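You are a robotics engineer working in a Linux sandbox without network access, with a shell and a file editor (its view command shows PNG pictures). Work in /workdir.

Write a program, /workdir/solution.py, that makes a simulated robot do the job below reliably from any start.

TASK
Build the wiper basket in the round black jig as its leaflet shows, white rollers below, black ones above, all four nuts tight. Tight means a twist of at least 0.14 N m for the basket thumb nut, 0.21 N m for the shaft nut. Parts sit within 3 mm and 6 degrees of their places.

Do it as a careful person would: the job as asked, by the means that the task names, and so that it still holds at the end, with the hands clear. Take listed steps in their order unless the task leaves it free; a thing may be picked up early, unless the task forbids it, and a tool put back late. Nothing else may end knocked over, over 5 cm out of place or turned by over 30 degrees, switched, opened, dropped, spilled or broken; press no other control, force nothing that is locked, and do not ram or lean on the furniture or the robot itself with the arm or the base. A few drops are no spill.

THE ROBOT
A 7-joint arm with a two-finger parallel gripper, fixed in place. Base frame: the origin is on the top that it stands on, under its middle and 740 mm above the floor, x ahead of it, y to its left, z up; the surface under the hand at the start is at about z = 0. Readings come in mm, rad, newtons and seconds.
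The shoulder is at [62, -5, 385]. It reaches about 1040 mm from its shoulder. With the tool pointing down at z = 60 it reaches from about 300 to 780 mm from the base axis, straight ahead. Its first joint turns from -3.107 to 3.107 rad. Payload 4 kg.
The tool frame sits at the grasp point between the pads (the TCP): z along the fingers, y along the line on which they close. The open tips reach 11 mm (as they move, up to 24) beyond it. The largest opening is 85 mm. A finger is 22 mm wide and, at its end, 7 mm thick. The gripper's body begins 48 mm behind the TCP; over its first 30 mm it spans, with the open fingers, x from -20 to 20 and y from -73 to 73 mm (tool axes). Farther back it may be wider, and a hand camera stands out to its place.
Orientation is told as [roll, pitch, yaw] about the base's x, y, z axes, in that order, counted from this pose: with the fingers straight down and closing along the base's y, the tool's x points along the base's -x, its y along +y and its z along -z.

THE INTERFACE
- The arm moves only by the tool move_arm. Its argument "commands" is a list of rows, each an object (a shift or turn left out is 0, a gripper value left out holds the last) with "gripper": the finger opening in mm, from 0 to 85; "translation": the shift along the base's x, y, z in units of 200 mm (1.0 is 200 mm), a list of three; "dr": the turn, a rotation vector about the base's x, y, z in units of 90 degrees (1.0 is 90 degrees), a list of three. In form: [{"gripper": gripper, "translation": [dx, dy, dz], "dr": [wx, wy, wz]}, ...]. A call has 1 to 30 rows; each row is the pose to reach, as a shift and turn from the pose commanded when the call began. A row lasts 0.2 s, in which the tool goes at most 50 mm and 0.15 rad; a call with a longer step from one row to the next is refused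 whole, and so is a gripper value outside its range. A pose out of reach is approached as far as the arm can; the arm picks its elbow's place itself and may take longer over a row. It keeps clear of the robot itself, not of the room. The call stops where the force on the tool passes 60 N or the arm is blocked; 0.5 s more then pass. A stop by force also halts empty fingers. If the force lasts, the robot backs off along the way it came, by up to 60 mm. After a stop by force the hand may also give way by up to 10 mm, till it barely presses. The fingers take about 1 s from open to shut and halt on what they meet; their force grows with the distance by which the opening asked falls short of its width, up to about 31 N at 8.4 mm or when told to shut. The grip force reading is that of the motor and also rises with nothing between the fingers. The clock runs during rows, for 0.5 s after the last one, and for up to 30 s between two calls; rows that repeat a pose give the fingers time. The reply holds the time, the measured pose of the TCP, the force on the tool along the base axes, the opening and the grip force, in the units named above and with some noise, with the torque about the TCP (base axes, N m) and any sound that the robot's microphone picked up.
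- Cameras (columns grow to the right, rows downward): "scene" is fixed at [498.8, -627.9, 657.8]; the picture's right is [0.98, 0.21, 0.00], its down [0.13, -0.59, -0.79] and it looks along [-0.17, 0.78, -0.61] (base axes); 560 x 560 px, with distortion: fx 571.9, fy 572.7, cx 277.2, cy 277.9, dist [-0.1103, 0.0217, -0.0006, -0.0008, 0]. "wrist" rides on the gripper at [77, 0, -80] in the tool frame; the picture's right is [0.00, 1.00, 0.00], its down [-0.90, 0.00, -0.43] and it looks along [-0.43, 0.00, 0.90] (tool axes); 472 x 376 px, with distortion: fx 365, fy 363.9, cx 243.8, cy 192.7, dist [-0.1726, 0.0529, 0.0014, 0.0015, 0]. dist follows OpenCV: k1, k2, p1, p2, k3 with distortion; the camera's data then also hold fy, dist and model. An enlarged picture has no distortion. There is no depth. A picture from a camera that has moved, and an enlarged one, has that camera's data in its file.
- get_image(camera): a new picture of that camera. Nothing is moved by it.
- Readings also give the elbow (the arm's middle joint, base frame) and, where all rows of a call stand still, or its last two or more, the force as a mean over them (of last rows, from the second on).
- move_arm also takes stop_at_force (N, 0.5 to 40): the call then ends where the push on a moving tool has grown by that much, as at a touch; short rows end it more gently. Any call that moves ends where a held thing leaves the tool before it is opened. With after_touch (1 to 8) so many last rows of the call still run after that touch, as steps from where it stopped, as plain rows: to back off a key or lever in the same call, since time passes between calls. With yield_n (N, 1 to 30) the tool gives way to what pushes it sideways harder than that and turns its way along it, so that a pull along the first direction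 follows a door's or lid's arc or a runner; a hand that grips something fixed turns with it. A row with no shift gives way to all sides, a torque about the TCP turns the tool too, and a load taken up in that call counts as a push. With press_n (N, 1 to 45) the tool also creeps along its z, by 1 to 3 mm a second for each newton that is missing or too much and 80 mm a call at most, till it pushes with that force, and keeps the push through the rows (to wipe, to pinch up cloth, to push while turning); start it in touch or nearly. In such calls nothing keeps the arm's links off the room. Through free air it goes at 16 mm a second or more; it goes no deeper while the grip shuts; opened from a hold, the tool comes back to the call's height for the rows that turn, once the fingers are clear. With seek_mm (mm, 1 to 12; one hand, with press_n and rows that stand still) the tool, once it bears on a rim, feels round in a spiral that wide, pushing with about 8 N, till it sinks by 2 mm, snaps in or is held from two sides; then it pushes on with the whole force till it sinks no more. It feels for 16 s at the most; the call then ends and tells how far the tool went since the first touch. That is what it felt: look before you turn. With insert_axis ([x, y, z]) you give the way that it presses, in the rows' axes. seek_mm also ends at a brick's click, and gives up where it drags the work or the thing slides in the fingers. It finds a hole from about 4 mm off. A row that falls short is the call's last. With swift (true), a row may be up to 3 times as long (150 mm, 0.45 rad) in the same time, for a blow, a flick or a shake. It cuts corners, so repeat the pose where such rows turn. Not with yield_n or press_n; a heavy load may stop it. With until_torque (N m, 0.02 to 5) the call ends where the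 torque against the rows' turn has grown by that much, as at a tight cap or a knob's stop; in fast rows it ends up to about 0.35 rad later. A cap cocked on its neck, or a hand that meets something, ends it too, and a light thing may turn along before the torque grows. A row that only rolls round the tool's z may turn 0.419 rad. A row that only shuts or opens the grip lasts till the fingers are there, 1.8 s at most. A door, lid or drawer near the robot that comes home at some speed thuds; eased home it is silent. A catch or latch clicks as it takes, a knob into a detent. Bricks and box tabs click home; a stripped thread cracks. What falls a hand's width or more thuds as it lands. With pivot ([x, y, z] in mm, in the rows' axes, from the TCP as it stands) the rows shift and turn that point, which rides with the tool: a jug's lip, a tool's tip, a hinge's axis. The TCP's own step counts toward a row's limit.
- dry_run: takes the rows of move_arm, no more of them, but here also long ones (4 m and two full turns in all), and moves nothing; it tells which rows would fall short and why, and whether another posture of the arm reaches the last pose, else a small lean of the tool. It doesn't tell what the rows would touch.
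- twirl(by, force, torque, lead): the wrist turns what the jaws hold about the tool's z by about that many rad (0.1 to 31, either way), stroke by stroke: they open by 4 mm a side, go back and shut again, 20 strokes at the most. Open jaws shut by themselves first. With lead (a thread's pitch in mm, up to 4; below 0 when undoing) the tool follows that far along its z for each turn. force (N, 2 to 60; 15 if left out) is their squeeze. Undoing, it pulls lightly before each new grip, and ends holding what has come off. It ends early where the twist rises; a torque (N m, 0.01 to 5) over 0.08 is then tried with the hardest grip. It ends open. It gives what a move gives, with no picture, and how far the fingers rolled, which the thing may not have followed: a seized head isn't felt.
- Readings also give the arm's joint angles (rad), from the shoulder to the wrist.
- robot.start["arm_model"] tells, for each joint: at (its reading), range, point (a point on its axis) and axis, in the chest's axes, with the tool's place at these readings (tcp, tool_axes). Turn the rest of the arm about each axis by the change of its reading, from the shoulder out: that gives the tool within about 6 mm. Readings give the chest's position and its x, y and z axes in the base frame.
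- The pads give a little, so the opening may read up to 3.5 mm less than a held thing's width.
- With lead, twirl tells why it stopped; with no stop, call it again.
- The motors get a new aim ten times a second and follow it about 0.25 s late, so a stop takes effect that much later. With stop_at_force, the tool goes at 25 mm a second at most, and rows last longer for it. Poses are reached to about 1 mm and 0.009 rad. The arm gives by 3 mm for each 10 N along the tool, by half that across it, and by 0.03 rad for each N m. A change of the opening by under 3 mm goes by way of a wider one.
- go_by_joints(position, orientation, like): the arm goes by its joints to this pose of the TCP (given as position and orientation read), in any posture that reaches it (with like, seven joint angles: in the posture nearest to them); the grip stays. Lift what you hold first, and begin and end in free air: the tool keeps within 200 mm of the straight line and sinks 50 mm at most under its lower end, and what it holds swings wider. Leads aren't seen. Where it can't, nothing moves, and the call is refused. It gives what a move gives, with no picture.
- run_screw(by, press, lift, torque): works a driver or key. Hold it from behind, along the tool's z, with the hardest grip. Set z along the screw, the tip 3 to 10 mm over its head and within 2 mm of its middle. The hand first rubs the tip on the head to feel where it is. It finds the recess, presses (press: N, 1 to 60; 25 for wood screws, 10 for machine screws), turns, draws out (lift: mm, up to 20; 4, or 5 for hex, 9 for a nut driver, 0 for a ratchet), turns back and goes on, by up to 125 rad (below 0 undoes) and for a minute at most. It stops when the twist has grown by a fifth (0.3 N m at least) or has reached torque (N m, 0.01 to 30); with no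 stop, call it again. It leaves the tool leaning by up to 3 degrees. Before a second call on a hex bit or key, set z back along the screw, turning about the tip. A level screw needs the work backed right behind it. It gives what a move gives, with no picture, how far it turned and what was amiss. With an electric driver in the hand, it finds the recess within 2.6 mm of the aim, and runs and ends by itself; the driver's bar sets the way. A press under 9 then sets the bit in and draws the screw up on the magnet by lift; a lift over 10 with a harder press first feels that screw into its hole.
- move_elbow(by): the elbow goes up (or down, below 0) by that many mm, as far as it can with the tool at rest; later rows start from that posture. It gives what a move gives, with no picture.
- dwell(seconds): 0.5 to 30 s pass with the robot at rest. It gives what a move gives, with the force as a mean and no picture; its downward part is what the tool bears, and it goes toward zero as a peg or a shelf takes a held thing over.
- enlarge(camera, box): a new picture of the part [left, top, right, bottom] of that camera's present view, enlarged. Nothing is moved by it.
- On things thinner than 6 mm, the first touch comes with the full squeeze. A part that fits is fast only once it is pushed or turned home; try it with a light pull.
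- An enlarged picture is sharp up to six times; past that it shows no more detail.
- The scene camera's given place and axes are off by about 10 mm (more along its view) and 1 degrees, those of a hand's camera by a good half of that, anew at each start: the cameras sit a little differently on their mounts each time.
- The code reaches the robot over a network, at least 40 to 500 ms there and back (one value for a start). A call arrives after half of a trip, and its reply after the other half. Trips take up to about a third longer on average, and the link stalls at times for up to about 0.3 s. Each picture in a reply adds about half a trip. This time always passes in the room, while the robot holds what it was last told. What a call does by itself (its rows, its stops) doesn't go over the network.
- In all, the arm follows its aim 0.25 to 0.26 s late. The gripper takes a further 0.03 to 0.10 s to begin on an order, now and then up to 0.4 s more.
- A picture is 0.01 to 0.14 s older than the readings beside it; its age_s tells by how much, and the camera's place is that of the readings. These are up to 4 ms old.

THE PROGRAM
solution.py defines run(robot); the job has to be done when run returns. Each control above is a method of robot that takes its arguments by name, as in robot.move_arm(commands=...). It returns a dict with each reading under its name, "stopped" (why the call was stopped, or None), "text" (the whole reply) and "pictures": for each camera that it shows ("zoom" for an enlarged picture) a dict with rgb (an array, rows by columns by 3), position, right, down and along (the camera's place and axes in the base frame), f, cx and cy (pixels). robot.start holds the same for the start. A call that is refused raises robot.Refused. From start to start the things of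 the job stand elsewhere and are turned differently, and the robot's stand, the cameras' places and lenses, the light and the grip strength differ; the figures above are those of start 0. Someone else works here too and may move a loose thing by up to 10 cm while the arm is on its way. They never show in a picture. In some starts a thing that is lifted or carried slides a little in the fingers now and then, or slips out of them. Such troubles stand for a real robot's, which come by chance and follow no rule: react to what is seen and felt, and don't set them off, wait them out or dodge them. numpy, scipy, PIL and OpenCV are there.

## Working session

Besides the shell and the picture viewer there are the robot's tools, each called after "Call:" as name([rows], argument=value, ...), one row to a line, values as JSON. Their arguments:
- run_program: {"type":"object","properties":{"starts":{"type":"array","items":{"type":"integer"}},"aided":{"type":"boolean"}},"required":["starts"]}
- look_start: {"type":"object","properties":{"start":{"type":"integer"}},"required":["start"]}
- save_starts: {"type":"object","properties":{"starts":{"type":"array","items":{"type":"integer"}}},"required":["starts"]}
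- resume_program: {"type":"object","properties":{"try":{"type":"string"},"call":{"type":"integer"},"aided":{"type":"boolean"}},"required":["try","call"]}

Start 0 reads:
time: 0.0
position: [540.4, -56.8, 344.0]
orientation: [0.0, 0.0, 0.0]
contact_force: [0.3, 0.7, 0.6]
wrist_torque: [0.01, 0.01, 0.01]
grip_width: 85.2
grip_force: 0.0
joint angles: [0.41, 0.562, 0.874, 1.478, -0.436, 1.306, -2.637]
elbow: [272.0, 87.8, 739.5]
chest position: [-0.1, -0.1, 384.8]
chest axes: [[1.0, 0.0, 0.0], [0.0, 1.0, 0.0], [0.0, 0.0, 1.0]]
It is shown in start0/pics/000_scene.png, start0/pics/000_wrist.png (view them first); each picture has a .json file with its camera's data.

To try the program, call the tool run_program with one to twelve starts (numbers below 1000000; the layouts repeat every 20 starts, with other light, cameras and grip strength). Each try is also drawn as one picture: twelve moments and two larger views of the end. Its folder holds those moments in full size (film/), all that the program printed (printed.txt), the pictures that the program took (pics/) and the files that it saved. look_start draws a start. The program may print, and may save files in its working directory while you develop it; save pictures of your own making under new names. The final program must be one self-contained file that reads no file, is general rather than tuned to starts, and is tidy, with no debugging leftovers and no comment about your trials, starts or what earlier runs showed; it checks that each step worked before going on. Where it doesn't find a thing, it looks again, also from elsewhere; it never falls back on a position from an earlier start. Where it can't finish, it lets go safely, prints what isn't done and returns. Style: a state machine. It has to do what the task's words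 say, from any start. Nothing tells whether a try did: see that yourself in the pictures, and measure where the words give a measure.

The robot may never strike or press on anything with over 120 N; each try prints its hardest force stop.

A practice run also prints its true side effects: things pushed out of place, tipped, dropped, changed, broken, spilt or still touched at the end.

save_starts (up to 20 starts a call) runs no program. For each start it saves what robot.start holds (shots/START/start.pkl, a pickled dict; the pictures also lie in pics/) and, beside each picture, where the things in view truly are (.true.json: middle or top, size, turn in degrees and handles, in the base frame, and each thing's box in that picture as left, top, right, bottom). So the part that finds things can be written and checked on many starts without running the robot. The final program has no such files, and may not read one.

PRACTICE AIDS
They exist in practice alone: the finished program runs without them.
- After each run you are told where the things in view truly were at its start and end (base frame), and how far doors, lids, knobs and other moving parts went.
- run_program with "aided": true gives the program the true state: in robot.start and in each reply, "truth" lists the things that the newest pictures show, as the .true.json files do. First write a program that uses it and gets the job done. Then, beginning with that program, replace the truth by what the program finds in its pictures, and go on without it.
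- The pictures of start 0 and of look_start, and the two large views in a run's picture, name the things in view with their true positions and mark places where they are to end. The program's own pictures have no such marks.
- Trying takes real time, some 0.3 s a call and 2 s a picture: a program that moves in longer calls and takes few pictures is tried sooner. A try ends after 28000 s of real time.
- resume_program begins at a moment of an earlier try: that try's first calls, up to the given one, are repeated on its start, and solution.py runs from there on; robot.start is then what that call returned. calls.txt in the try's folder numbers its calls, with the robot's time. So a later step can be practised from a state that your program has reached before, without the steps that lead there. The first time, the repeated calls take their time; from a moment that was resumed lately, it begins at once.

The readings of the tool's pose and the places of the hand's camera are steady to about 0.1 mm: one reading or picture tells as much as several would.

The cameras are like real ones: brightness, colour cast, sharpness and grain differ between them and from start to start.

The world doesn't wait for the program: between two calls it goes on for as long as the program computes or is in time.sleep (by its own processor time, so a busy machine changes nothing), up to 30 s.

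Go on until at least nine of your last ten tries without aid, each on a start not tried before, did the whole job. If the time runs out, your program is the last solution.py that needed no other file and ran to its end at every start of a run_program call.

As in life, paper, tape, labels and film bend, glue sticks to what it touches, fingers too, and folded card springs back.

```bash
cd /workdir; ls -laR . | head -50; cat start0/pics/*.json; nproc; free -g; python3 -c "import cv2, scipy, numpy; print(cv2.__version__, scipy.__version__, numpy.__version__)"; pip list 2>/dev/null
```

```text
.:
total 16
drwxr-xr-x  4 agent agent 4096 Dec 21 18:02 .
drwxr-xr-x 22 root  root  4096 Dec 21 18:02 ..
drwxr-xr-x  2 agent agent 4096 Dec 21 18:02 pics
drwxr-xr-x  3 agent agent 4096 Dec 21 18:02 start0

./pics:
total 8
drwxr-xr-x 2 agent agent 4096 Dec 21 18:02 .
drwxr-xr-x 4 agent agent 4096 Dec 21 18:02 ..

./start0:
total 12
drwxr-xr-x 3 agent agent 4096 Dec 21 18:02 .
drwxr-xr-x 4 agent agent 4096 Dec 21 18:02 ..
drwxr-xr-x 2 agent agent 4096 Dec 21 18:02 pics

./start0/pics:
total 684
drwxr-xr-x 2 agent agent   4096 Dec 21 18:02 .
drwxr-xr-x 3 agent agent   4096 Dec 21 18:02 ..
-rw-r--r-- 1 agent agent    274 Jan  1  1970 000_scene.json
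-rw-r--r-- 1 agent agent 435745 Jan  1  1970 000_scene.png
-rw-r--r-- 1 agent agent    269 Jan  1  1970 000_wrist.json
-rw-r--r-- 1 agent agent 244971 Jan  1  1970 000_wrist.png
{"position": [498.8, -627.9, 657.8], "right": [0.9776, 0.2103, 0.0], "down": [0.1279, -0.5945, -0.7938], "along": [-0.167, 0.7761, -0.6081], "f": 571.9, "cx": 277.2, "cy": 277.9, "fy": 572.7, "dist": [-0.1103, 0.0217, -0.0006, -0.0008, 0], "model": "radial", "age_s": 0.107}{"position": [463.9, -57.2, 424.6], "right": [-0.0, 1.0, -0.0011], "down": [0.9034, 0.0004, 0.4289], "along": [0.4289, -0.0009, -0.9034], "f": 365.0, "cx": 243.8, "cy": 192.7, "fy": 363.9, "dist": [-0.1726, 0.0529, 0.0014, 0.0015, 0], "model": "radial", "age_s": 0.122}2
               total        used        free      shared  buff/cache   available
Mem:               3           0           3           0           0           3
Swap:              0           0           0
4.12.0 1.16.1 2.3.5
```

View /workdir/start0/pics/000_scene.png

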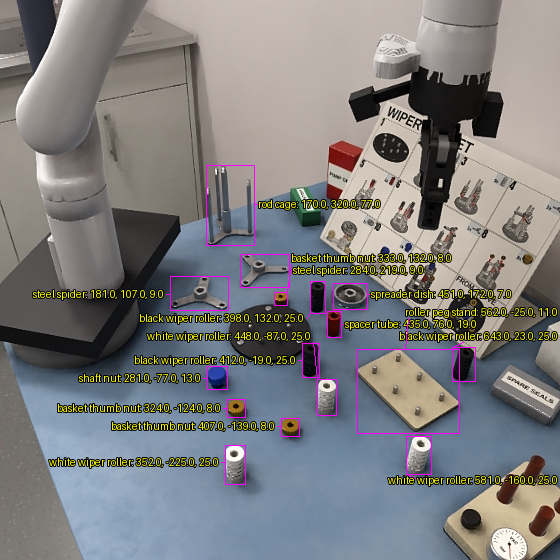

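View /workdir/start0/pics/000_wrist.png

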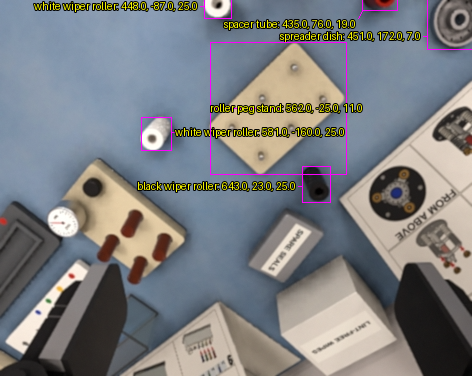

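Call:
save_starts(starts=[0,1,2,3,4,5,6,7,8,9,10,11,12,13,14,15,16,17,18,19])

```text
shots/0: start.pkl, pics/000_scene.true.json, pics/000_wrist.true.json
shots/1: start.pkl, pics/000_scene.true.json, pics/000_wrist.true.json
shots/2: start.pkl, pics/000_scene.true.json, pics/000_wrist.true.json
shots/3: start.pkl, pics/000_scene.true.json, pics/000_wrist.true.json
shots/4: start.pkl, pics/000_scene.true.json, pics/000_wrist.true.json
shots/5: start.pkl, pics/000_scene.true.json, pics/000_wrist.true.json
shots/6: start.pkl, pics/000_scene.true.json, pics/000_wrist.true.json
shots/7: start.pkl, pics/000_scene.true.json, pics/000_wrist.true.json
shots/8: start.pkl, pics/000_scene.true.json, pics/000_wrist.true.json
shots/9: start.pkl, pics/000_scene.true.json, pics/000_wrist.true.json
shots/10: start.pkl, pics/000_scene.true.json, pics/000_wrist.true.json
shots/11: start.pkl, pics/000_scene.true.json, pics/000_wrist.true.json
shots/12: start.pkl, pics/000_scene.true.json, pics/000_wrist.true.json
shots/13: start.pkl, pics/000_scene.true.json, pics/000_wrist.true.json
shots/14: start.pkl, pics/000_scene.true.json, pics/000_wrist.true.json
shots/15: start.pkl, pics/000_scene.true.json, pics/000_wrist.true.json
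shots/16: start.pkl, pics/000_scene.true.json, pics/000_wrist.true.json
shots/17: start.pkl, pics/000_scene.true.json, pics/000_wrist.true.json
shots/18: start.pkl, pics/000_scene.true.json, pics/000_wrist.true.json
shots/19: start.pkl, pics/000_scene.true.json, pics/000_wrist.true.json
```

```bash
cd /workdir; ls shots/0 shots/0/pics; cat shots/0/pics/000_scene.true.json; echo; python3 -c "
import pickle
d=pickle.load(open('shots/0/start.pkl','rb'))
for k,v in d.items():
    if k=='pictures':
        for c,p in v.items():
            print(c,{a:(b if a!='rgb' else b.shape) for a,b in p.items()})
    else: print(k,repr(v))
"
```

```text
shots/0:
pics
start.pkl

shots/0/pics:
000_scene.json
000_scene.png
000_scene.true.json
000_wrist.json
000_wrist.png
000_wrist.true.json
{"time_s": 0.0, "things": [{"name": "rod cage", "centre": [170.0, 320.0, 77.0], "size": [101.0, 90.0, 155.0], "yaw": 156.0, "tilt": 0, "foot_top_z": [0.0, 155.0], "box": [206, 165, 254, 245]}, {"name": "steel spider", "centre": [181.0, 107.0, 9.0], "size": [101.0, 90.0, 17.0], "yaw": 130.0, "tilt": 0, "foot_top_z": [0.0, 17.0], "box": [170, 276, 228, 310]}, {"name": "steel spider", "centre": [284.0, 219.0, 9.0], "size": [101.0, 90.0, 17.0], "yaw": -77.0, "tilt": 0, "foot_top_z": [0.0, 17.0], "box": [240, 254, 289, 287]}, {"name": "white wiper roller", "centre": [581.0, -160.0, 25.0], "size": [24.0, 24.0, 50.0], "yaw": 26.0, "tilt": 0, "foot_top_z": [0.0, 50.0], "box": [406, 436, 431, 474]}, {"name": "white wiper roller", "centre": [448.0, -87.0, 25.0], "size": [24.0, 24.0, 50.0], "yaw": 50.0, "tilt": 0, "foot_top_z": [0.0, 50.0], "box": [317, 379, 336, 415]}, {"name": "white wiper roller", "centre": [352.0, -225.0, 25.0], "size": [24.0, 24.0, 50.0], "yaw": 58.0, "tilt": 0, "foot_top_z": [0.0, 50.0], "box":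 [225, 445, 245, 484]}, {"name": "black wiper roller", "centre": [412.0, -19.0, 25.0], "size": [24.0, 24.0, 50.0], "yaw": 111.0, "tilt": 0, "foot_top_z": [0.0, 50.0], "box": [302, 343, 319, 377]}, {"name": "black wiper roller", "centre": [643.0, 23.0, 25.0], "size": [24.0, 24.0, 50.0], "yaw": -17.0, "tilt": 0, "foot_top_z": [0.0, 50.0], "box": [452, 347, 475, 381]}, {"name": "black wiper roller", "centre": [398.0, 132.0, 25.0], "size": [24.0, 24.0, 50.0], "yaw": -124.0, "tilt": 0, "foot_top_z": [0.0, 50.0], "box": [310, 281, 325, 313]}, {"name": "spacer tube", "centre": [435.0, 76.0, 19.0], "size": [22.0, 22.0, 39.0], "yaw": 40.0, "tilt": 0, "foot_top_z": [0.0, 39.0], "box": [327, 311, 341, 337]}, {"name": "spreader dish", "centre": [451.0, 172.0, 7.0], "size": [58.0, 58.0, 14.0], "yaw": 120.0, "tilt": 0, "foot_top_z": [0.0, 14.0], "box": [333, 283, 367, 309]}, {"name": "basket thumb nut", "centre": [333.0, 132.0, 8.0], "size": [24.0, 24.0, 16.0], "yaw": -61.0, "tilt": 0, "foot_top_z": [0.0, 16.0], "box": [274, 292, 287, 305]}, {"name": "basket thumb nut", "centre": [407.0, -139.0, 8.0], "size": [24.0, 24.0, 16.0], "yaw": -140.0, "tilt": 0, "foot_top_z": [0.0, 16.0], "box": [281, 418, 299, 436]}, {"name": "basket thumb nut", "centre": [324.0, -124.0, 8.0], "size": [24.0, 24.0, 16.0], "yaw": 166.0, "tilt": 0, "foot_top_z": [0.0, 16.0], "box": [227, 399, 245, 417]}, {"name": "shaft nut", "centre": [281.0, -77.0, 13.0], "size": [28.0, 28.0, 26.0], "yaw": -34.0, "tilt": 0, "foot_top_z": [0.0, 27.0], "box": [207, 366, 227, 389]}, {"name": "roller peg stand", "centre": [562.0, -25.0, 11.0], "size": [136.0, 88.0, 22.0], "yaw": -45.0, "tilt": 0, "foot_top_z": [0.0, 22.0], "box": [357, 349, 459, 433]}]}
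stopped None
text 'time: 0.0\nposition: [540.4, -56.8, 344.0]\norientation: [0.0, 0.0, 0.0]\ncontact_force: [0.3, 0.7, 0.6]\nwrist_torque: [0.01, 0.01, 0.01]\ngrip_width: 85.2\ngrip_force: 0.0\njoint angles: [0.41, 0.562, 0.874, 1.478, -0.436, 1.306, -2.637]\nelbow: [272.0, 87.8, 739.5]\nchest position: [-0.1, -0.1, 384.8]\nchest axes: [[1.0, 0.0, 0.0], [0.0, 1.0, 0.0], [0.0, 0.0, 1.0]]'
time 0.0
position [540.4, -56.8, 344.0]
orientation [0.0, 0.0, 0.0]
contact_force [0.3, 0.7, 0.6]
wrist_torque [0.01, 0.01, 0.01]
grip_width 85.2
grip_force 0.0
joint angles [0.41, 0.562, 0.874, 1.478, -0.436, 1.306, -2.637]
elbow [272.0, 87.8, 739.5]
chest position [-0.1, -0.1, 384.8]
chest axes [[1.0, 0.0, 0.0], [0.0, 1.0, 0.0], [0.0, 0.0, 1.0]]
scene {'position': array([ 498.8, -627.9,  657.8]), 'right': array([0.9776, 0.2103, 0.    ]), 'down': array([ 0.1279, -0.5945, -0.7938]), 'along': array([-0.167 ,  0.7761, -0.6081]), 'f': 571.9, 'cx': 277.2, 'cy': 277.9, 'fy': 572.7, 'dist': array([-0.1103,  0.0217, -0.0006, -0.0008,  0.    ]), 'model': 'radial', 'age_s': 0.107, 'rgb': (560, 560, 3)}
wrist {'position': array([463.9, -57.2, 424.6]), 'right': array([-0.    ,  1.    , -0.0011]), 'down': array([9.034e-01, 4.000e-04, 4.289e-01]), 'along': array([ 4.289e-01, -9.000e-04, -9.034e-01]), 'f': 365.0, 'cx': 243.8, 'cy': 192.7, 'fy': 363.9, 'dist': array([-0.1726,  0.0529,  0.0014,  0.0015,  0.    ]), 'model': 'radial', 'age_s': 0.122, 'rgb': (376, 472, 3)}
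arm_model {'at': [0.40963, 0.56147, 0.87458, 1.47812, -0.4372, 1.30603, -2.63772], 'range': [[-3.05433, 3.05433], [-2.19911, 2.19911], [-3.05433, 3.05433], [0.03491, 2.53073], [-3.05433, 3.05433], [-2.04204, 2.04204], [-3.05433, 3.05433]], 'point': [[60.0, 0.0, -128.3], [62.1, -4.9, 0.0], [167.4, 33.8, 178.1], [272.4, 83.8, 353.6], [450.7, -7.9, 296.4], [540.3, -57.1, 268.7], [540.4, -57.0, 101.3]], 'axis': [[0.0, 0.0, 1.0], [-0.3982, 0.9173, 0.0], [-0.4884, -0.212, -0.8465], [0.3404, 0.8469, -0.4086], [-0.8452, 0.466, 0.2616], [0.4828, 0.8757, 0.0001], [-0.0001, 0.0, 1.0]], 'slides': [False, False, False, False, False, False, False], 'tcp': [540.4, -56.9, -40.8], 'tool_axes': [[-1.0, -0.0001, -0.0001], [-0.0001, 1.0, 0.0], [0.0001, 0.0, -1.0]]}
```

```bash
cd /workdir; python3 -c "
from PIL import Image
for k in range(5):
    im=Image.new('RGB',(1120,1120))
    for i in range(4):
        im.paste(Image.open(f'shots/{k*4+i}/pics/000_scene.png'),((i%2)*560,(i//2)*560))
    im.save(f'pics/m{k}.png')
"
python3 -c "
import json,pickle
for s in range(20):
    d=pickle.load(open(f'shots/{s}/start.pkl','rb'))
    t=json.load(open(f'shots/{s}/pics/000_scene.true.json'))
    print(s,d['position'],d['orientation'],d['joint angles'],d['pictures']['scene']['position'],d['pictures']['scene']['along'], d['chest position'])
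    print('   ',[(x['name'].split()[0][:5]+x['name'].split()[-1][:3],[int(v) for v in x['centre']],x['tilt']) for x in t['things']])
"
```

```text
0 [540.4, -56.8, 344.0] [0.0, 0.0, 0.0] [0.41, 0.562, 0.874, 1.478, -0.436, 1.306, -2.637] [ 498.8 -627.9  657.8] [-0.167   0.7761 -0.6081] [-0.1, -0.1, 384.8]
    [('rodcag', [170, 320, 77], 0), ('steelspi', [181, 107, 9], 0), ('steelspi', [284, 219, 9], 0), ('whiterol', [581, -160, 25], 0), ('whiterol', [448, -87, 25], 0), ('whiterol', [352, -225, 25], 0), ('blackrol', [412, -19, 25], 0), ('blackrol', [643, 23, 25], 0), ('blackrol', [398, 132, 25], 0), ('spacetub', [435, 76, 19], 0), ('spreadis', [451, 172, 7], 0), ('baskenut', [333, 132, 8], 0), ('baskenut', [407, -139, 8], 0), ('baskenut', [324, -124, 8], 0), ('shaftnut', [281, -77, 13], 0), ('rollesta', [562, -25, 11], 0)]
1 [511.5, 183.4, 343.9] [0.0, 0.0, 0.0] [-0.019, 0.562, -0.668, 1.426, 0.353, 1.276, 2.464] [ 572.4 1112.3  943.3] [-0.0421 -0.7656 -0.6419] [0.1, 0.0, 384.7]
    [('rodcag', [794, 239, 77], 0), ('steelspi', [675, 352, 9], 0), ('steelspi', [719, 121, 9], 0), ('whiterol', [328, -110, 25], 0), ('whiterol', [576, 171, 33], 0), ('whiterol', [263, 183, 25], 0), ('blackrol', [497, 130, 33], 0), ('blackrol', [625, 116, 12], 90), ('blackrol', [430, 1, 25], 0), ('spacetub', [387, 176, 19], 0), ('spreadis', [646, 38, 7], 0), ('baskenut', [352, 220, 8], 0), ('baskenut', [422, 211, 8], 0), ('baskenut', [510, 71, 8], 0), ('shaftnut', [353, -42, 13], 0), ('rollesta', [470, -67, 11], 0)]
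2 [-27.6, 459.0, 324.9] [0.0, 0.0, 0.0] [1.667, 0.452, -0.134, 1.55, 0.065, 1.145, 1.328] [-233.6 1216.6 1017.6] [ 0.4369 -0.5612 -0.703 ] [0.2, 0.0, 384.7]
    [('rodcag', [346, 770, 77], 0), ('steelspi', [208, 623, 9], 0), ('steelspi', [402, 591, 9], 0), ('whiterol', [307, 396, 12], 90), ('whiterol', [249, 355, 25], 0), ('whiterol', [221, 199, 25], 0), ('blackrol', [290, 292, 25], 0), ('blackrol', [271, 399, 12], 90), ('blackrol', [120, 351, 25], 0), ('spacetub', [171, 214, 19], 0), ('spreadis', [417, 464, 7], 0), ('baskenut', [467, 353, 8], 0), ('baskenut', [395, 175, 8], 0), ('baskenut', [163, 469, 8], 0), ('shaftnut', [412, 393, 13], 0)]
3 [555.7, -42.5, 242.2] [0.0, 0.0, 0.0] [0.387, 0.703, 0.794, 1.593, -0.552, 1.08, -2.587] [458.3 651.4 798.2] [ 0.0458 -0.6202 -0.7831] [-0.1, 0.1, 384.8]
    [('rodcag', [702, 237, 77], 0), ('steelspi', [527, 361, 9], 0), ('steelspi', [617, 108, 9], 0), ('whiterol', [269, -173, 25], 0), ('whiterol', [198, -3, 25], 0), ('whiterol', [423, 123, 33], 0), ('blackrol', [474, 148, 33], 0), ('blackrol', [221, 222, 25], 0), ('blackrol', [317, 28, 25], 0), ('spacetub', [455, -8, 19], 0), ('spreadis', [533, 7, 7], 0), ('baskenut', [344, 267, 8], 0), ('baskenut', [337, -22, 8], 0), ('baskenut', [539, 246, 8], 0), ('shaftnut', [334, 81, 13], 0), ('wiperlea', [674, -114, 133], 0)]
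4 [551.9, -88.2, 318.3] [0.0, 0.0, 0.0] [0.346, 0.637, 0.906, 1.47, -0.511, 1.283, -2.531] [577.7 904.4 818. ] [ 0.0751 -0.7011 -0.7091] [0.0, -0.1, 384.7]
    [('rodcag', [916, 332, 77], 0), ('steelspi', [693, 383, 9], 0), ('steelspi', [773, 226, 9], 0), ('whiterol', [663, 66, 25], 0), ('whiterol', [363, -31, 25], 0), ('whiterol', [623, 229, 33], 0), ('blackrol', [527, 324, 25], 0), ('blackrol', [352, 226, 25], 0), ('blackrol', [467, 263, 25], 0), ('spacetub', [508, 99, 19], 0), ('spreadis', [721, 123, 7], 0), ('baskenut', [503, -107, 8], 0), ('baskenut', [437, 50, 8], 0), ('baskenut', [534, 197, 8], 0), ('shaftnut', [603, 337, 13], 0), ('sparetin', [559, -177, 11], 0)]
5 [400.6, 235.5, 245.2] [0.0, 0.0, 0.0] [0.356, 0.473, -0.342, 1.85, 0.204, 0.853, 2.344] [638.8 955.3 669.2] [-0.0845 -0.7951 -0.6006] [-0.1, 0.1, 385.0]
    [('rodcag', [850, 253, 77], 0), ('steelspi', [540, 422, 9], 0), ('steelspi', [660, 251, 9], 0), ('whiterol', [327, -115, 25], 0), ('whiterol', [518, 74, 25], 0), ('whiterol', [579, -86, 25], 0), ('blackrol', [448, 38, 25], 0), ('blackrol', [547, -3, 25], 0), ('blackrol', [394, 244, 25], 0), ('spacetub', [453, 274, 19], 0), ('spreadis', [613, 22, 7], 0), ('baskenut', [430, 207, 8], 0), ('baskenut', [679, 74, 8], 0), ('baskenut', [468, 132, 8], 0), ('shaftnut', [318, -5, 13], 0), ('rollesta', [470, -67, 11], 0)]
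6 [444.4, -352.6, 286.7] [0.0, 0.0, 0.0] [-0.679, 0.6, 0.112, 1.419, -0.07, 1.126, -2.342] [981.9 -21.2 747.4] [-0.6331 -0.2878 -0.7186] [-0.1, 0.0, 384.7]
    [('rodcag', [693, -391, 77], 0), ('steelspi', [643, -198, 9], 0), ('steelspi', [494, -336, 9], 0), ('whiterol', [151, -527, 25], 0), ('whiterol', [347, -195, 25], 0), ('whiterol', [413, -165, 12], 90), ('blackrol', [262, -245, 25], 0), ('blackrol', [334, -449, 25], 0), ('blackrol', [183, -466, 25], 0), ('spacetub', [131, -232, 19], 0), ('spreadis', [325, -349, 7], 0), ('baskenut', [269, -193, 8], 0), ('baskenut', [434, -80, 8], 0), ('baskenut', [49, -227, 8], 0), ('shaftnut', [248, -464, 13], 0), ('wiperlea', [400, -599, 133], 0)]
7 [420.2, 146.8, 288.6] [0.0, -0.001, 0.0] [-0.138, 0.419, -0.709, 1.857, 0.325, 0.981, 2.429] [-205.3 1437.9 1412.3] [ 0.2894 -0.6049 -0.7419] [-0.1, -0.1, 384.8]
    [('rodcag', [415, 763, 77], 0), ('steelspi', [236, 623, 9], 0), ('steelspi', [403, 596, 9], 0), ('whiterol', [186, 257, 25], 0), ('whiterol', [315, 142, 25], 0), ('whiterol', [176, 460, 12], 90), ('blackrol', [260, 493, 33], 0), ('blackrol', [454, 448, 25], 0), ('blackrol', [379, 432, 25], 0), ('spacetub', [310, 395, 19], 0), ('spreadis', [229, 363, 7], 0), ('baskenut', [121, 354, 8], 0), ('baskenut', [400, 161, 8], 0), ('baskenut', [475, 256, 8], 0), ('shaftnut', [279, 259, 13], 0), ('ambervia', [396, 71, 32], 0)]
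8 [477.9, -46.0, 316.7] [0.0, 0.0, 0.0] [0.532, 0.457, 0.93, 1.749, -0.4, 1.14, -2.621] [614.3 818.9 769.9] [-0.1311 -0.726  -0.6751] [-0.1, -0.1, 384.7]
    [('rodcag', [813, 212, 77], 0), ('steelspi', [660, 314, 9], 0), ('steelspi', [697, 119, 9], 0), ('whiterol', [342, 158, 25], 0), ('whiterol', [633, -7, 25], 0), ('whiterol', [339, -109, 25], 0), ('blackrol', [527, -127, 25], 0), ('blackrol', [520, 192, 33], 0), ('blackrol', [597, -57, 25], 0), ('spacetub', [421, 201, 19], 0), ('spreadis', [583, 44, 7], 0), ('baskenut', [435, 85, 8], 0), ('baskenut', [396, 32, 8], 0), ('baskenut', [287, 130, 8], 0), ('shaftnut', [330, 26, 13], 0), ('rollesta', [470, -67, 11], 0)]
9 [497.0, -219.2, 326.4] [0.0, 0.0, 0.0] [-0.12, 0.524, 0.555, 1.485, -0.284, 1.213, -2.428] [697.9 848.9 759.8] [-0.2797 -0.67   -0.6877] [0.0, 0.1, 384.8]
    [('rodcag', [754, 285, 77], 0), ('steelspi', [585, 428, 9], 0), ('steelspi', [454, 354, 9], 0), ('whiterol', [293, -2, 25], 0), ('whiterol', [299, -121, 25], 0), ('whiterol', [545, 233, 25], 0), ('blackrol', [487, 204, 33], 0), ('blackrol', [227, 209, 25], 0), ('blackrol', [470, 111, 34], 7), ('spacetub', [287, 229, 19], 0), ('spreadis', [580, 51, 7], 0), ('baskenut', [317, 70, 8], 0), ('baskenut', [571, 193, 8], 0), ('baskenut', [351, 246, 8], 0), ('shaftnut', [398, 49, 13], 0), ('lint-car', [491, -350, 40], 0)]
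10 [313.0, 409.7, 272.5] [0.0, 0.0, 0.002] [0.922, 0.541, -0.143, 1.587, 0.087, 1.021, 2.053] [906.1 778.1 681.9] [-0.4189 -0.6758 -0.6065] [0.0, -0.0, 384.8]
    [('rodcag', [826, 296, 77], 0), ('steelspi', [484, 326, 9], 0), ('steelspi', [735, 171, 9], 0), ('whiterol', [573, 25, 25], 0), ('whiterol', [554, 206, 33], 0), ('whiterol', [355, -75, 25], 0), ('blackrol', [320, -15, 25], 0), ('blackrol', [453, 108, 25], 0), ('blackrol', [574, 135, 33], 0), ('spacetub', [621, 194, 19], 0), ('spreadis', [637, 288, 7], 0), ('baskenut', [521, 78, 8], 0), ('baskenut', [424, 0, 8], 0), ('baskenut', [625, 53, 8], 0), ('shaftnut', [531, -135, 13], 0)]
11 [485.7, 108.2, 324.6] [0.0, 0.0, 0.0] [-0.37, 0.571, -0.972, 1.627, 0.497, 1.211, 2.435] [809.1 690.5 871.7] [-0.3576 -0.4912 -0.7943] [-0.0, 0.0, 384.8]
    [('rodcag', [816, 287, 77], 0), ('steelspi', [571, 273, 9], 0), ('steelspi', [722, 142, 9], 0), ('whiterol', [268, 188, 25], 0), ('whiterol', [484, 160, 33], 0), ('whiterol', [371, 162, 25], 0), ('blackrol', [305, -27, 25], 0), ('blackrol', [439, -187, 25], 0), ('blackrol', [585, -42, 25], 0), ('spacetub', [283, 111, 19], 0), ('spreadis', [571, 50, 7], 0), ('baskenut', [382, 70, 8], 0), ('baskenut', [628, 96, 8], 0), ('baskenut', [416, 129, 8], 0), ('shaftnut', [425, 242, 13], 0), ('rollesta', [470, -67, 11], 0)]
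12 [287.3, 461.4, 288.2] [0.0, -0.001, 0.0] [1.051, 0.588, -0.099, 1.44, 0.061, 1.117, 1.983] [ 676.8  946.  1146.1] [-0.162  -0.6236 -0.7648] [0.0, -0.1, 385.0]
    [('rodcag', [718, 364, 77], 0), ('steelspi', [535, 326, 9], 0), ('steelspi', [689, 156, 9], 0), ('whiterol', [446, 283, 12], 90), ('whiterol', [503, -84, 25], 0), ('whiterol', [472, -2, 33], 0), ('blackrol', [324, 78, 25], 0), ('blackrol', [496, 196, 33], 0), ('blackrol', [591, 120, 25], 0), ('spacetub', [367, -189, 19], 0), ('spreadis', [511, 89, 7], 0), ('baskenut', [617, 228, 8], 0), ('baskenut', [274, 158, 8], 0), ('baskenut', [622, 51, 8], 0), ('shaftnut', [280, -13, 13], 0)]
13 [484.4, -246.1, 322.5] [0.0, 0.0, 0.0] [-0.232, 0.52, 0.469, 1.485, -0.244, 1.194, -2.402] [ 681.6 1010.6 1164. ] [-0.0814 -0.6366 -0.7669] [-0.0, 0.0, 384.9]
    [('rodcag', [852, 343, 77], 0), ('steelspi', [486, 407, 9], 0), ('steelspi', [757, 218, 9], 0), ('whiterol', [526, -94, 25], 0), ('whiterol', [338, 252, 25], 0), ('whiterol', [523, 135, 12], 90), ('blackrol', [420, 128, 25], 0), ('blackrol', [451, 95, 25], 0), ('blackrol', [615, 346, 25], 0), ('spacetub', [433, -112, 19], 0), ('spreadis', [589, 71, 7], 0), ('baskenut', [292, 100, 8], 0), ('baskenut', [666, 299, 8], 0), ('baskenut', [340, 11, 8], 0), ('shaftnut', [324, 320, 13], 0), ('lint-car', [562, -279, 40], 0)]
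14 [492.9, -228.5, 349.0] [0.0, 0.0, 0.002] [-0.152, 0.501, 0.538, 1.44, -0.26, 1.272, -2.428] [650.7 700.4 742. ] [-0.1353 -0.716  -0.6849] [0.1, 0.2, 384.7]
    [('rodcag', [788, 198, 77], 0), ('steelspi', [646, 155, 9], 0), ('steelspi', [383, 184, 9], 0), ('whiterol', [470, 94, 33], 0), ('whiterol', [500, -42, 25], 0), ('whiterol', [587, 95, 25], 0), ('blackrol', [641, 41, 25], 0), ('blackrol', [226, -36, 25], 0), ('blackrol', [254, 24, 25], 0), ('spacetub', [458, -12, 19], 0), ('spreadis', [348, -30, 7], 0), ('baskenut', [536, -11, 8], 0), ('baskenut', [544, 172, 8], 0), ('baskenut', [166, -103, 8], 0), ('shaftnut', [295, 126, 13], 0), ('wiperlea', [703, -161, 133], 0)]
15 [236.2, 382.6, 277.4] [0.0, 0.0, 0.0] [1.042, 0.414, -0.129, 1.787, 0.065, 0.946, 1.943] [-29.7 933.9 842.8] [ 0.3732 -0.5073 -0.7768] [-0.0, -0.1, 384.7]
    [('rodcag', [406, 747, 77], 0), ('steelspi', [152, 596, 9], 0), ('steelspi', [316, 544, 9], 0), ('whiterol', [391, 325, 25], 0), ('whiterol', [197, 482, 25], 0), ('whiterol', [295, 134, 25], 0), ('blackrol', [441, 40, 25], 0), ('blackrol', [303, 36, 25], 0), ('blackrol', [443, 136, 25], 0), ('spacetub', [350, 83, 19], 0), ('spreadis', [411, 405, 7], 0), ('baskenut', [170, 352, 8], 0), ('baskenut', [289, 316, 8], 0), ('baskenut', [270, 215, 8], 0), ('shaftnut', [205, 298, 13], 0), ('rollesta', [380, 185, 11], 0)]
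16 [379.5, 389.2, 270.7] [0.0, 0.0, 0.0] [0.782, 0.588, -0.157, 1.506, 0.101, 1.054, 2.178] [ 998.7 1430.2 1203.8] [-0.3098 -0.7071 -0.6357] [-0.2, -0.3, 384.8]
    [('rodcag', [829, 338, 77], 0), ('steelspi', [566, 364, 9], 0), ('steelspi', [652, 178, 9], 0), ('whiterol', [490, 107, 12], 90), ('whiterol', [351, -129, 25], 0), ('whiterol', [460, 184, 33], 0), ('blackrol', [255, 155, 25], 0), ('blackrol', [263, 47, 25], 0), ('blackrol', [478, 42, 33], 0), ('spacetub', [532, 66, 19], 0), ('spreadis', [763, 231, 7], 0), ('baskenut', [420, -143, 8], 0), ('baskenut', [512, 287, 8], 0), ('baskenut', [424, 120, 8], 0), ('shaftnut', [342, 61, 13], 0)]
17 [507.3, -195.7, 290.7] [0.0, -0.002, 0.002] [-0.066, 0.56, 0.553, 1.553, -0.316, 1.117, -2.45] [ 701.2  998.2 1177.1] [-0.1181 -0.585  -0.8024] [-0.1, 0.0, 384.8]
    [('rodcag', [890, 310, 77], 0), ('steelspi', [762, 386, 9], 0), ('steelspi', [766, 202, 9], 0), ('whiterol', [328, 132, 25], 0), ('whiterol', [680, 300, 25], 0), ('whiterol', [609, 205, 33], 0), ('blackrol', [615, 353, 25], 0), ('blackrol', [413, 167, 25], 0), ('blackrol', [482, 228, 25], 0), ('spacetub', [500, 166, 19], 0), ('spreadis', [653, 73, 7], 0), ('baskenut', [621, 134, 8], 0), ('baskenut', [464, 93, 8], 0), ('baskenut', [441, -108, 8], 0), ('shaftnut', [439, -33, 13], 0), ('sparetin', [559, -177, 11], 0)]
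18 [512.6, 55.1, 320.7] [0.0, 0.0, 0.0] [-0.539, 0.695, -1.14, 1.576, 0.649, 1.295, 2.445] [719.4 879.5 647.4] [-0.2508 -0.7832 -0.569 ] [-0.1, 0.1, 384.8]
    [('rodcag', [728, 365, 77], 0), ('steelspi', [485, 404, 9], 0), ('steelspi', [612, 264, 9], 0), ('whiterol', [337, -127, 25], 0), ('whiterol', [348, 330, 25], 0), ('whiterol', [496, 92, 12], 90), ('blackrol', [472, 167, 33], 0), ('blackrol', [418, -4, 33], 0), ('blackrol', [321, 148, 25], 0), ('spacetub', [409, -81, 19], 0), ('spreadis', [551, 87, 7], 0), ('baskenut', [375, 245, 8], 0), ('baskenut', [668, 150, 8], 0), ('baskenut', [282, 76, 8], 0), ('shaftnut', [233, 61, 13], 0), ('wiperlea', [709, -4, 133], 0)]
19 [541.1, -49.7, 309.1] [0.0, 0.0, 0.0] [0.449, 0.616, 0.918, 1.546, -0.508, 1.234, -2.588] [662.7 664.  819.2] [-0.19   -0.6202 -0.7611] [0.3, 0.0, 384.7]
    [('rodcag', [774, 254, 77], 0), ('steelspi', [520, 356, 9], 0), ('steelspi', [685, 150, 9], 0), ('whiterol', [346, 16, 25], 0), ('whiterol', [380, 51, 25], 0), ('whiterol', [463, -60, 33], 0), ('blackrol', [258, -128, 25], 0), ('blackrol', [559, 244, 25], 0), ('blackrol', [333, -148, 25], 0), ('spacetub', [437, -137, 19], 0), ('spreadis', [550, 45, 7], 0), ('baskenut', [589, 299, 8], 0), ('baskenut', [440, 275, 8], 0), ('baskenut', [219, 109, 8], 0), ('shaftnut', [395, 216, 13], 0), ('wiperlea', [698, -95, 133], 0)]
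```

View /workdir/pics/m0.png

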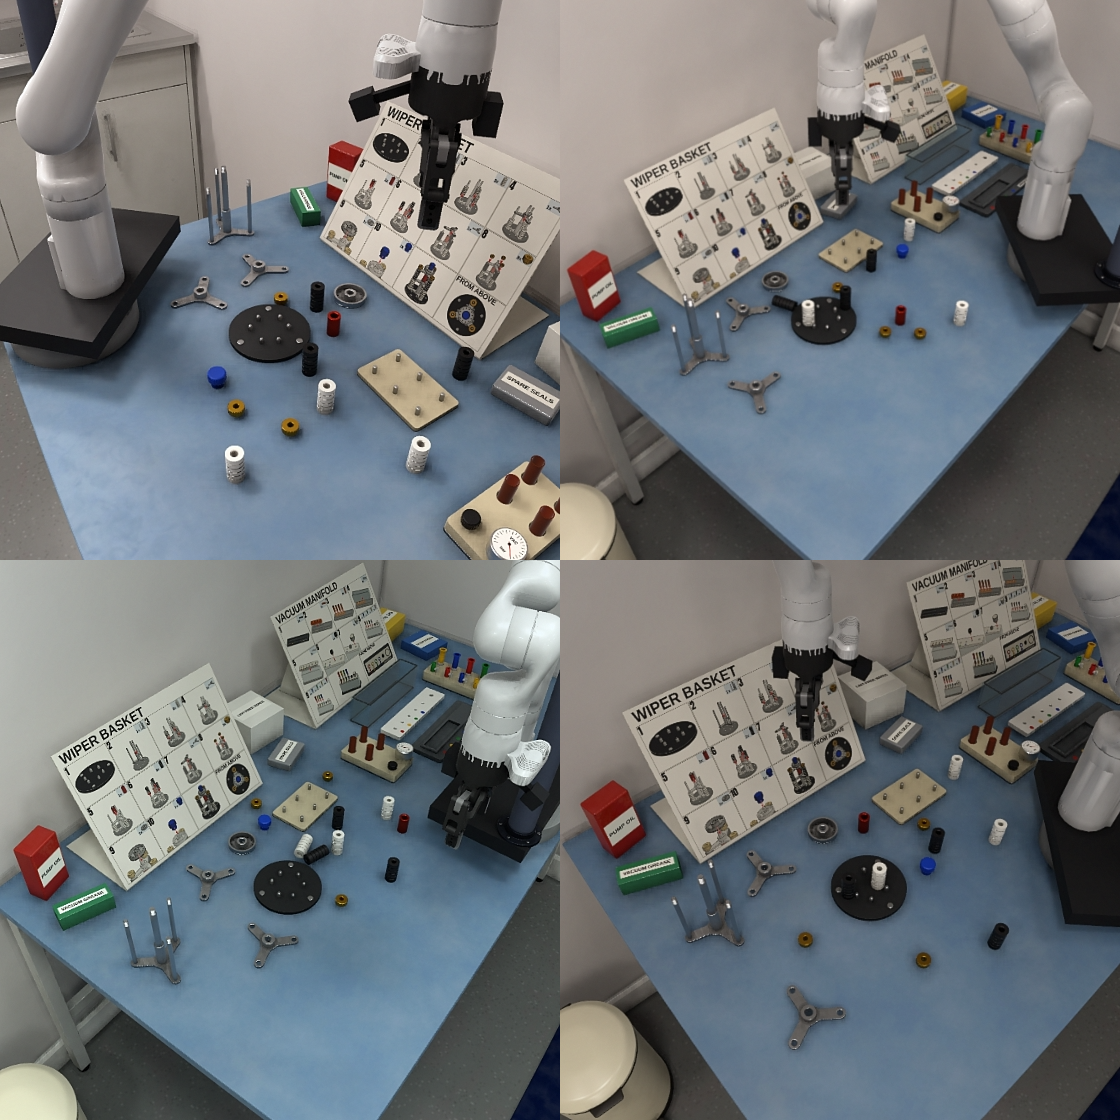

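View /workdir/pics/m1.png

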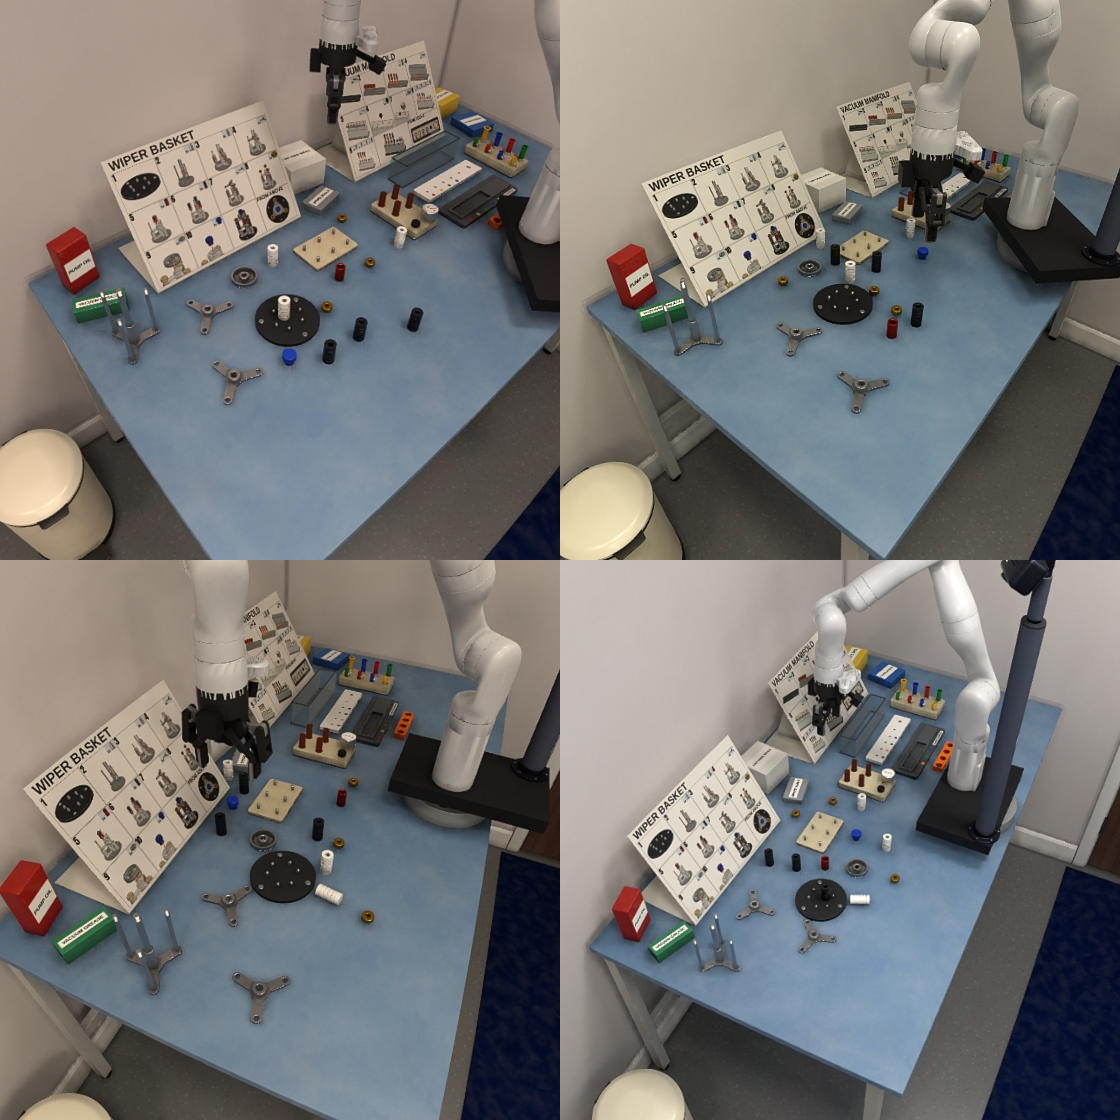

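View /workdir/pics/m2.png

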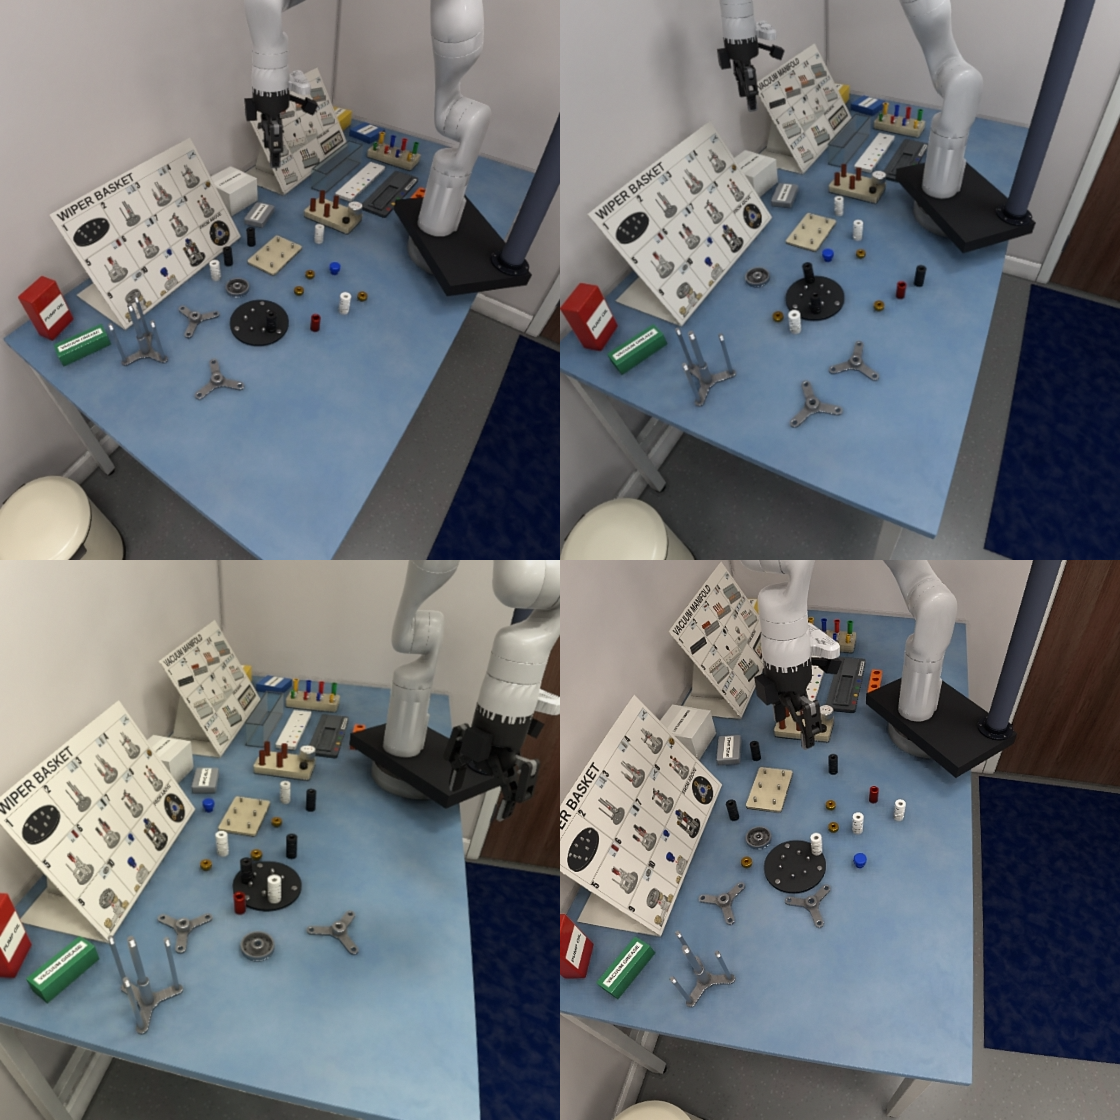

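View /workdir/pics/m3.png

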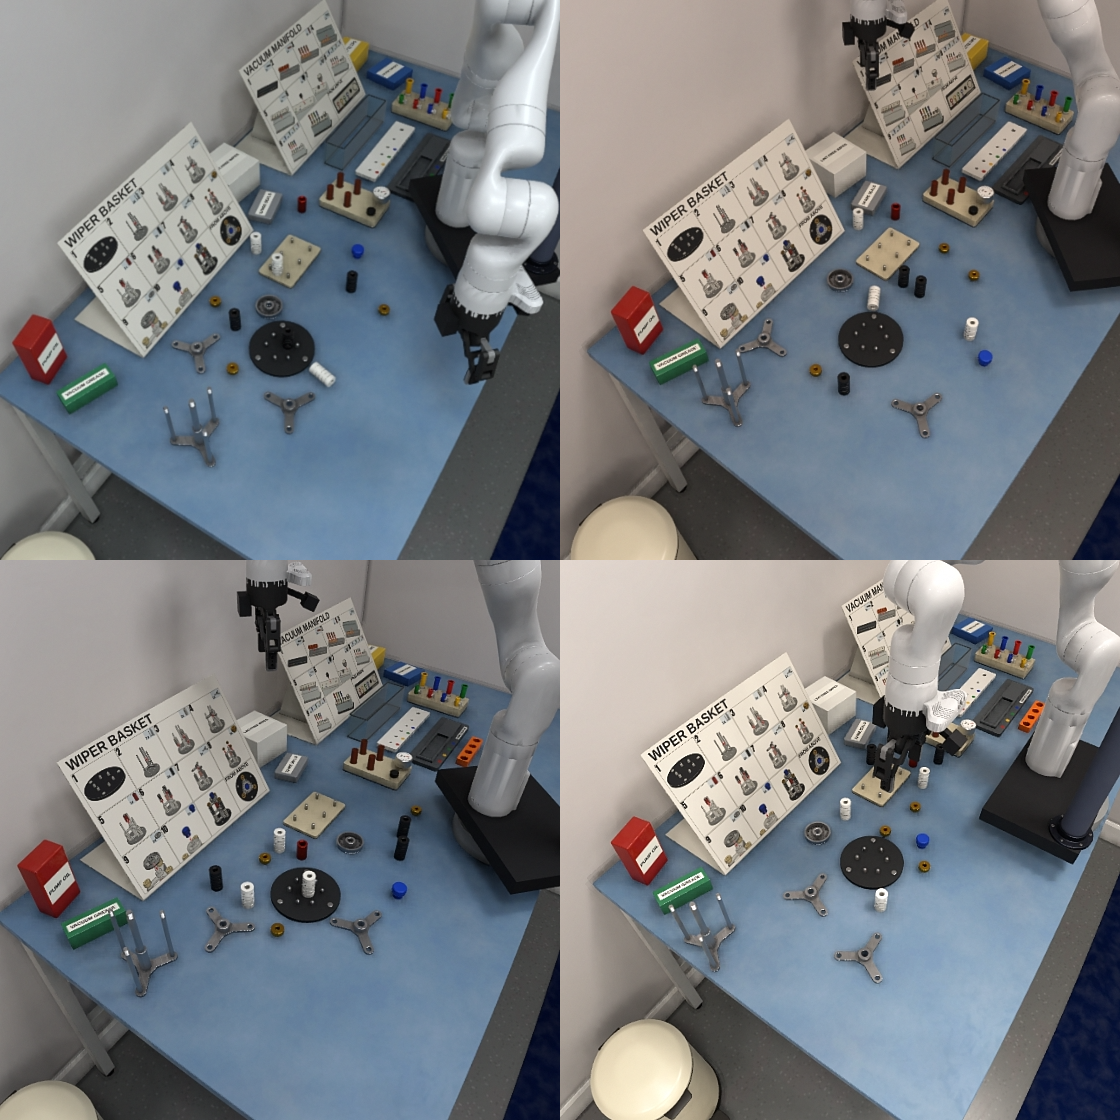

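View /workdir/pics/m4.png

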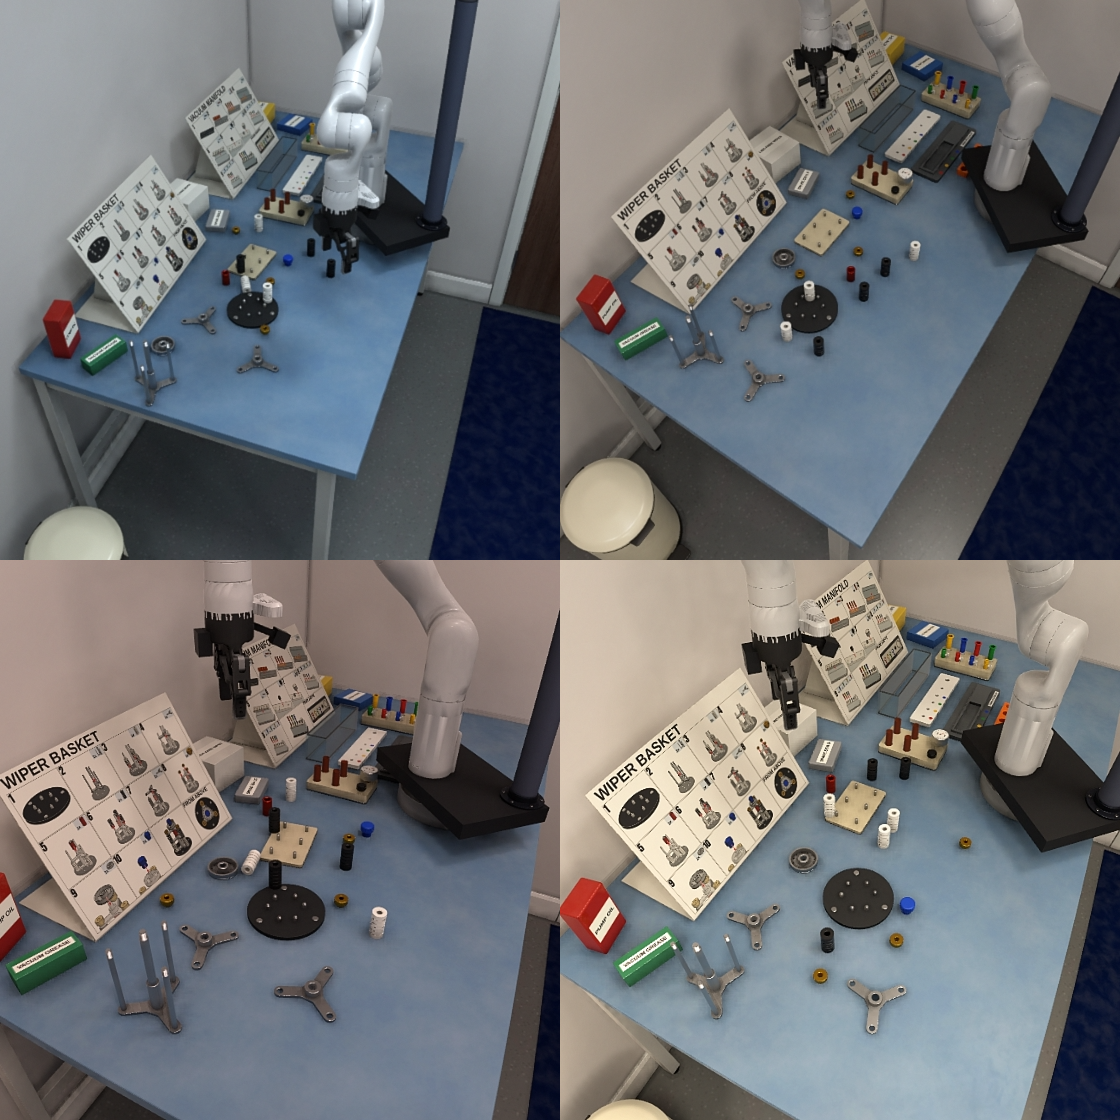

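```bash
cd /workdir; cat > solution.py <<'E'
import numpy as np, time
def run(robot):
    boxes=[[0,100,260,360],[20,215,115,310],[70,180,165,275],[110,150,205,245],[140,120,235,215],[40,255,135,350],[90,220,185,315],[130,190,225,285],[160,165,255,260],[70,280,165,375],[110,250,205,345],[150,230,245,325],[180,195,275,290],
     [250,290,345,385],[100,360,210,470],[270,400,365,495],[200,260,295,355],[300,310,395,405]]
    for b in boxes:
        t=time.time()
        r=robot.enlarge(camera='scene',box=b)
        p=r['pictures']['zoom']
        print(b,{k:(v if k!='rgb' else v.shape) for k,v in p.items()},r['text'],time.time()-t)
    print(dir(robot))
E
```

```text
(no output)
```

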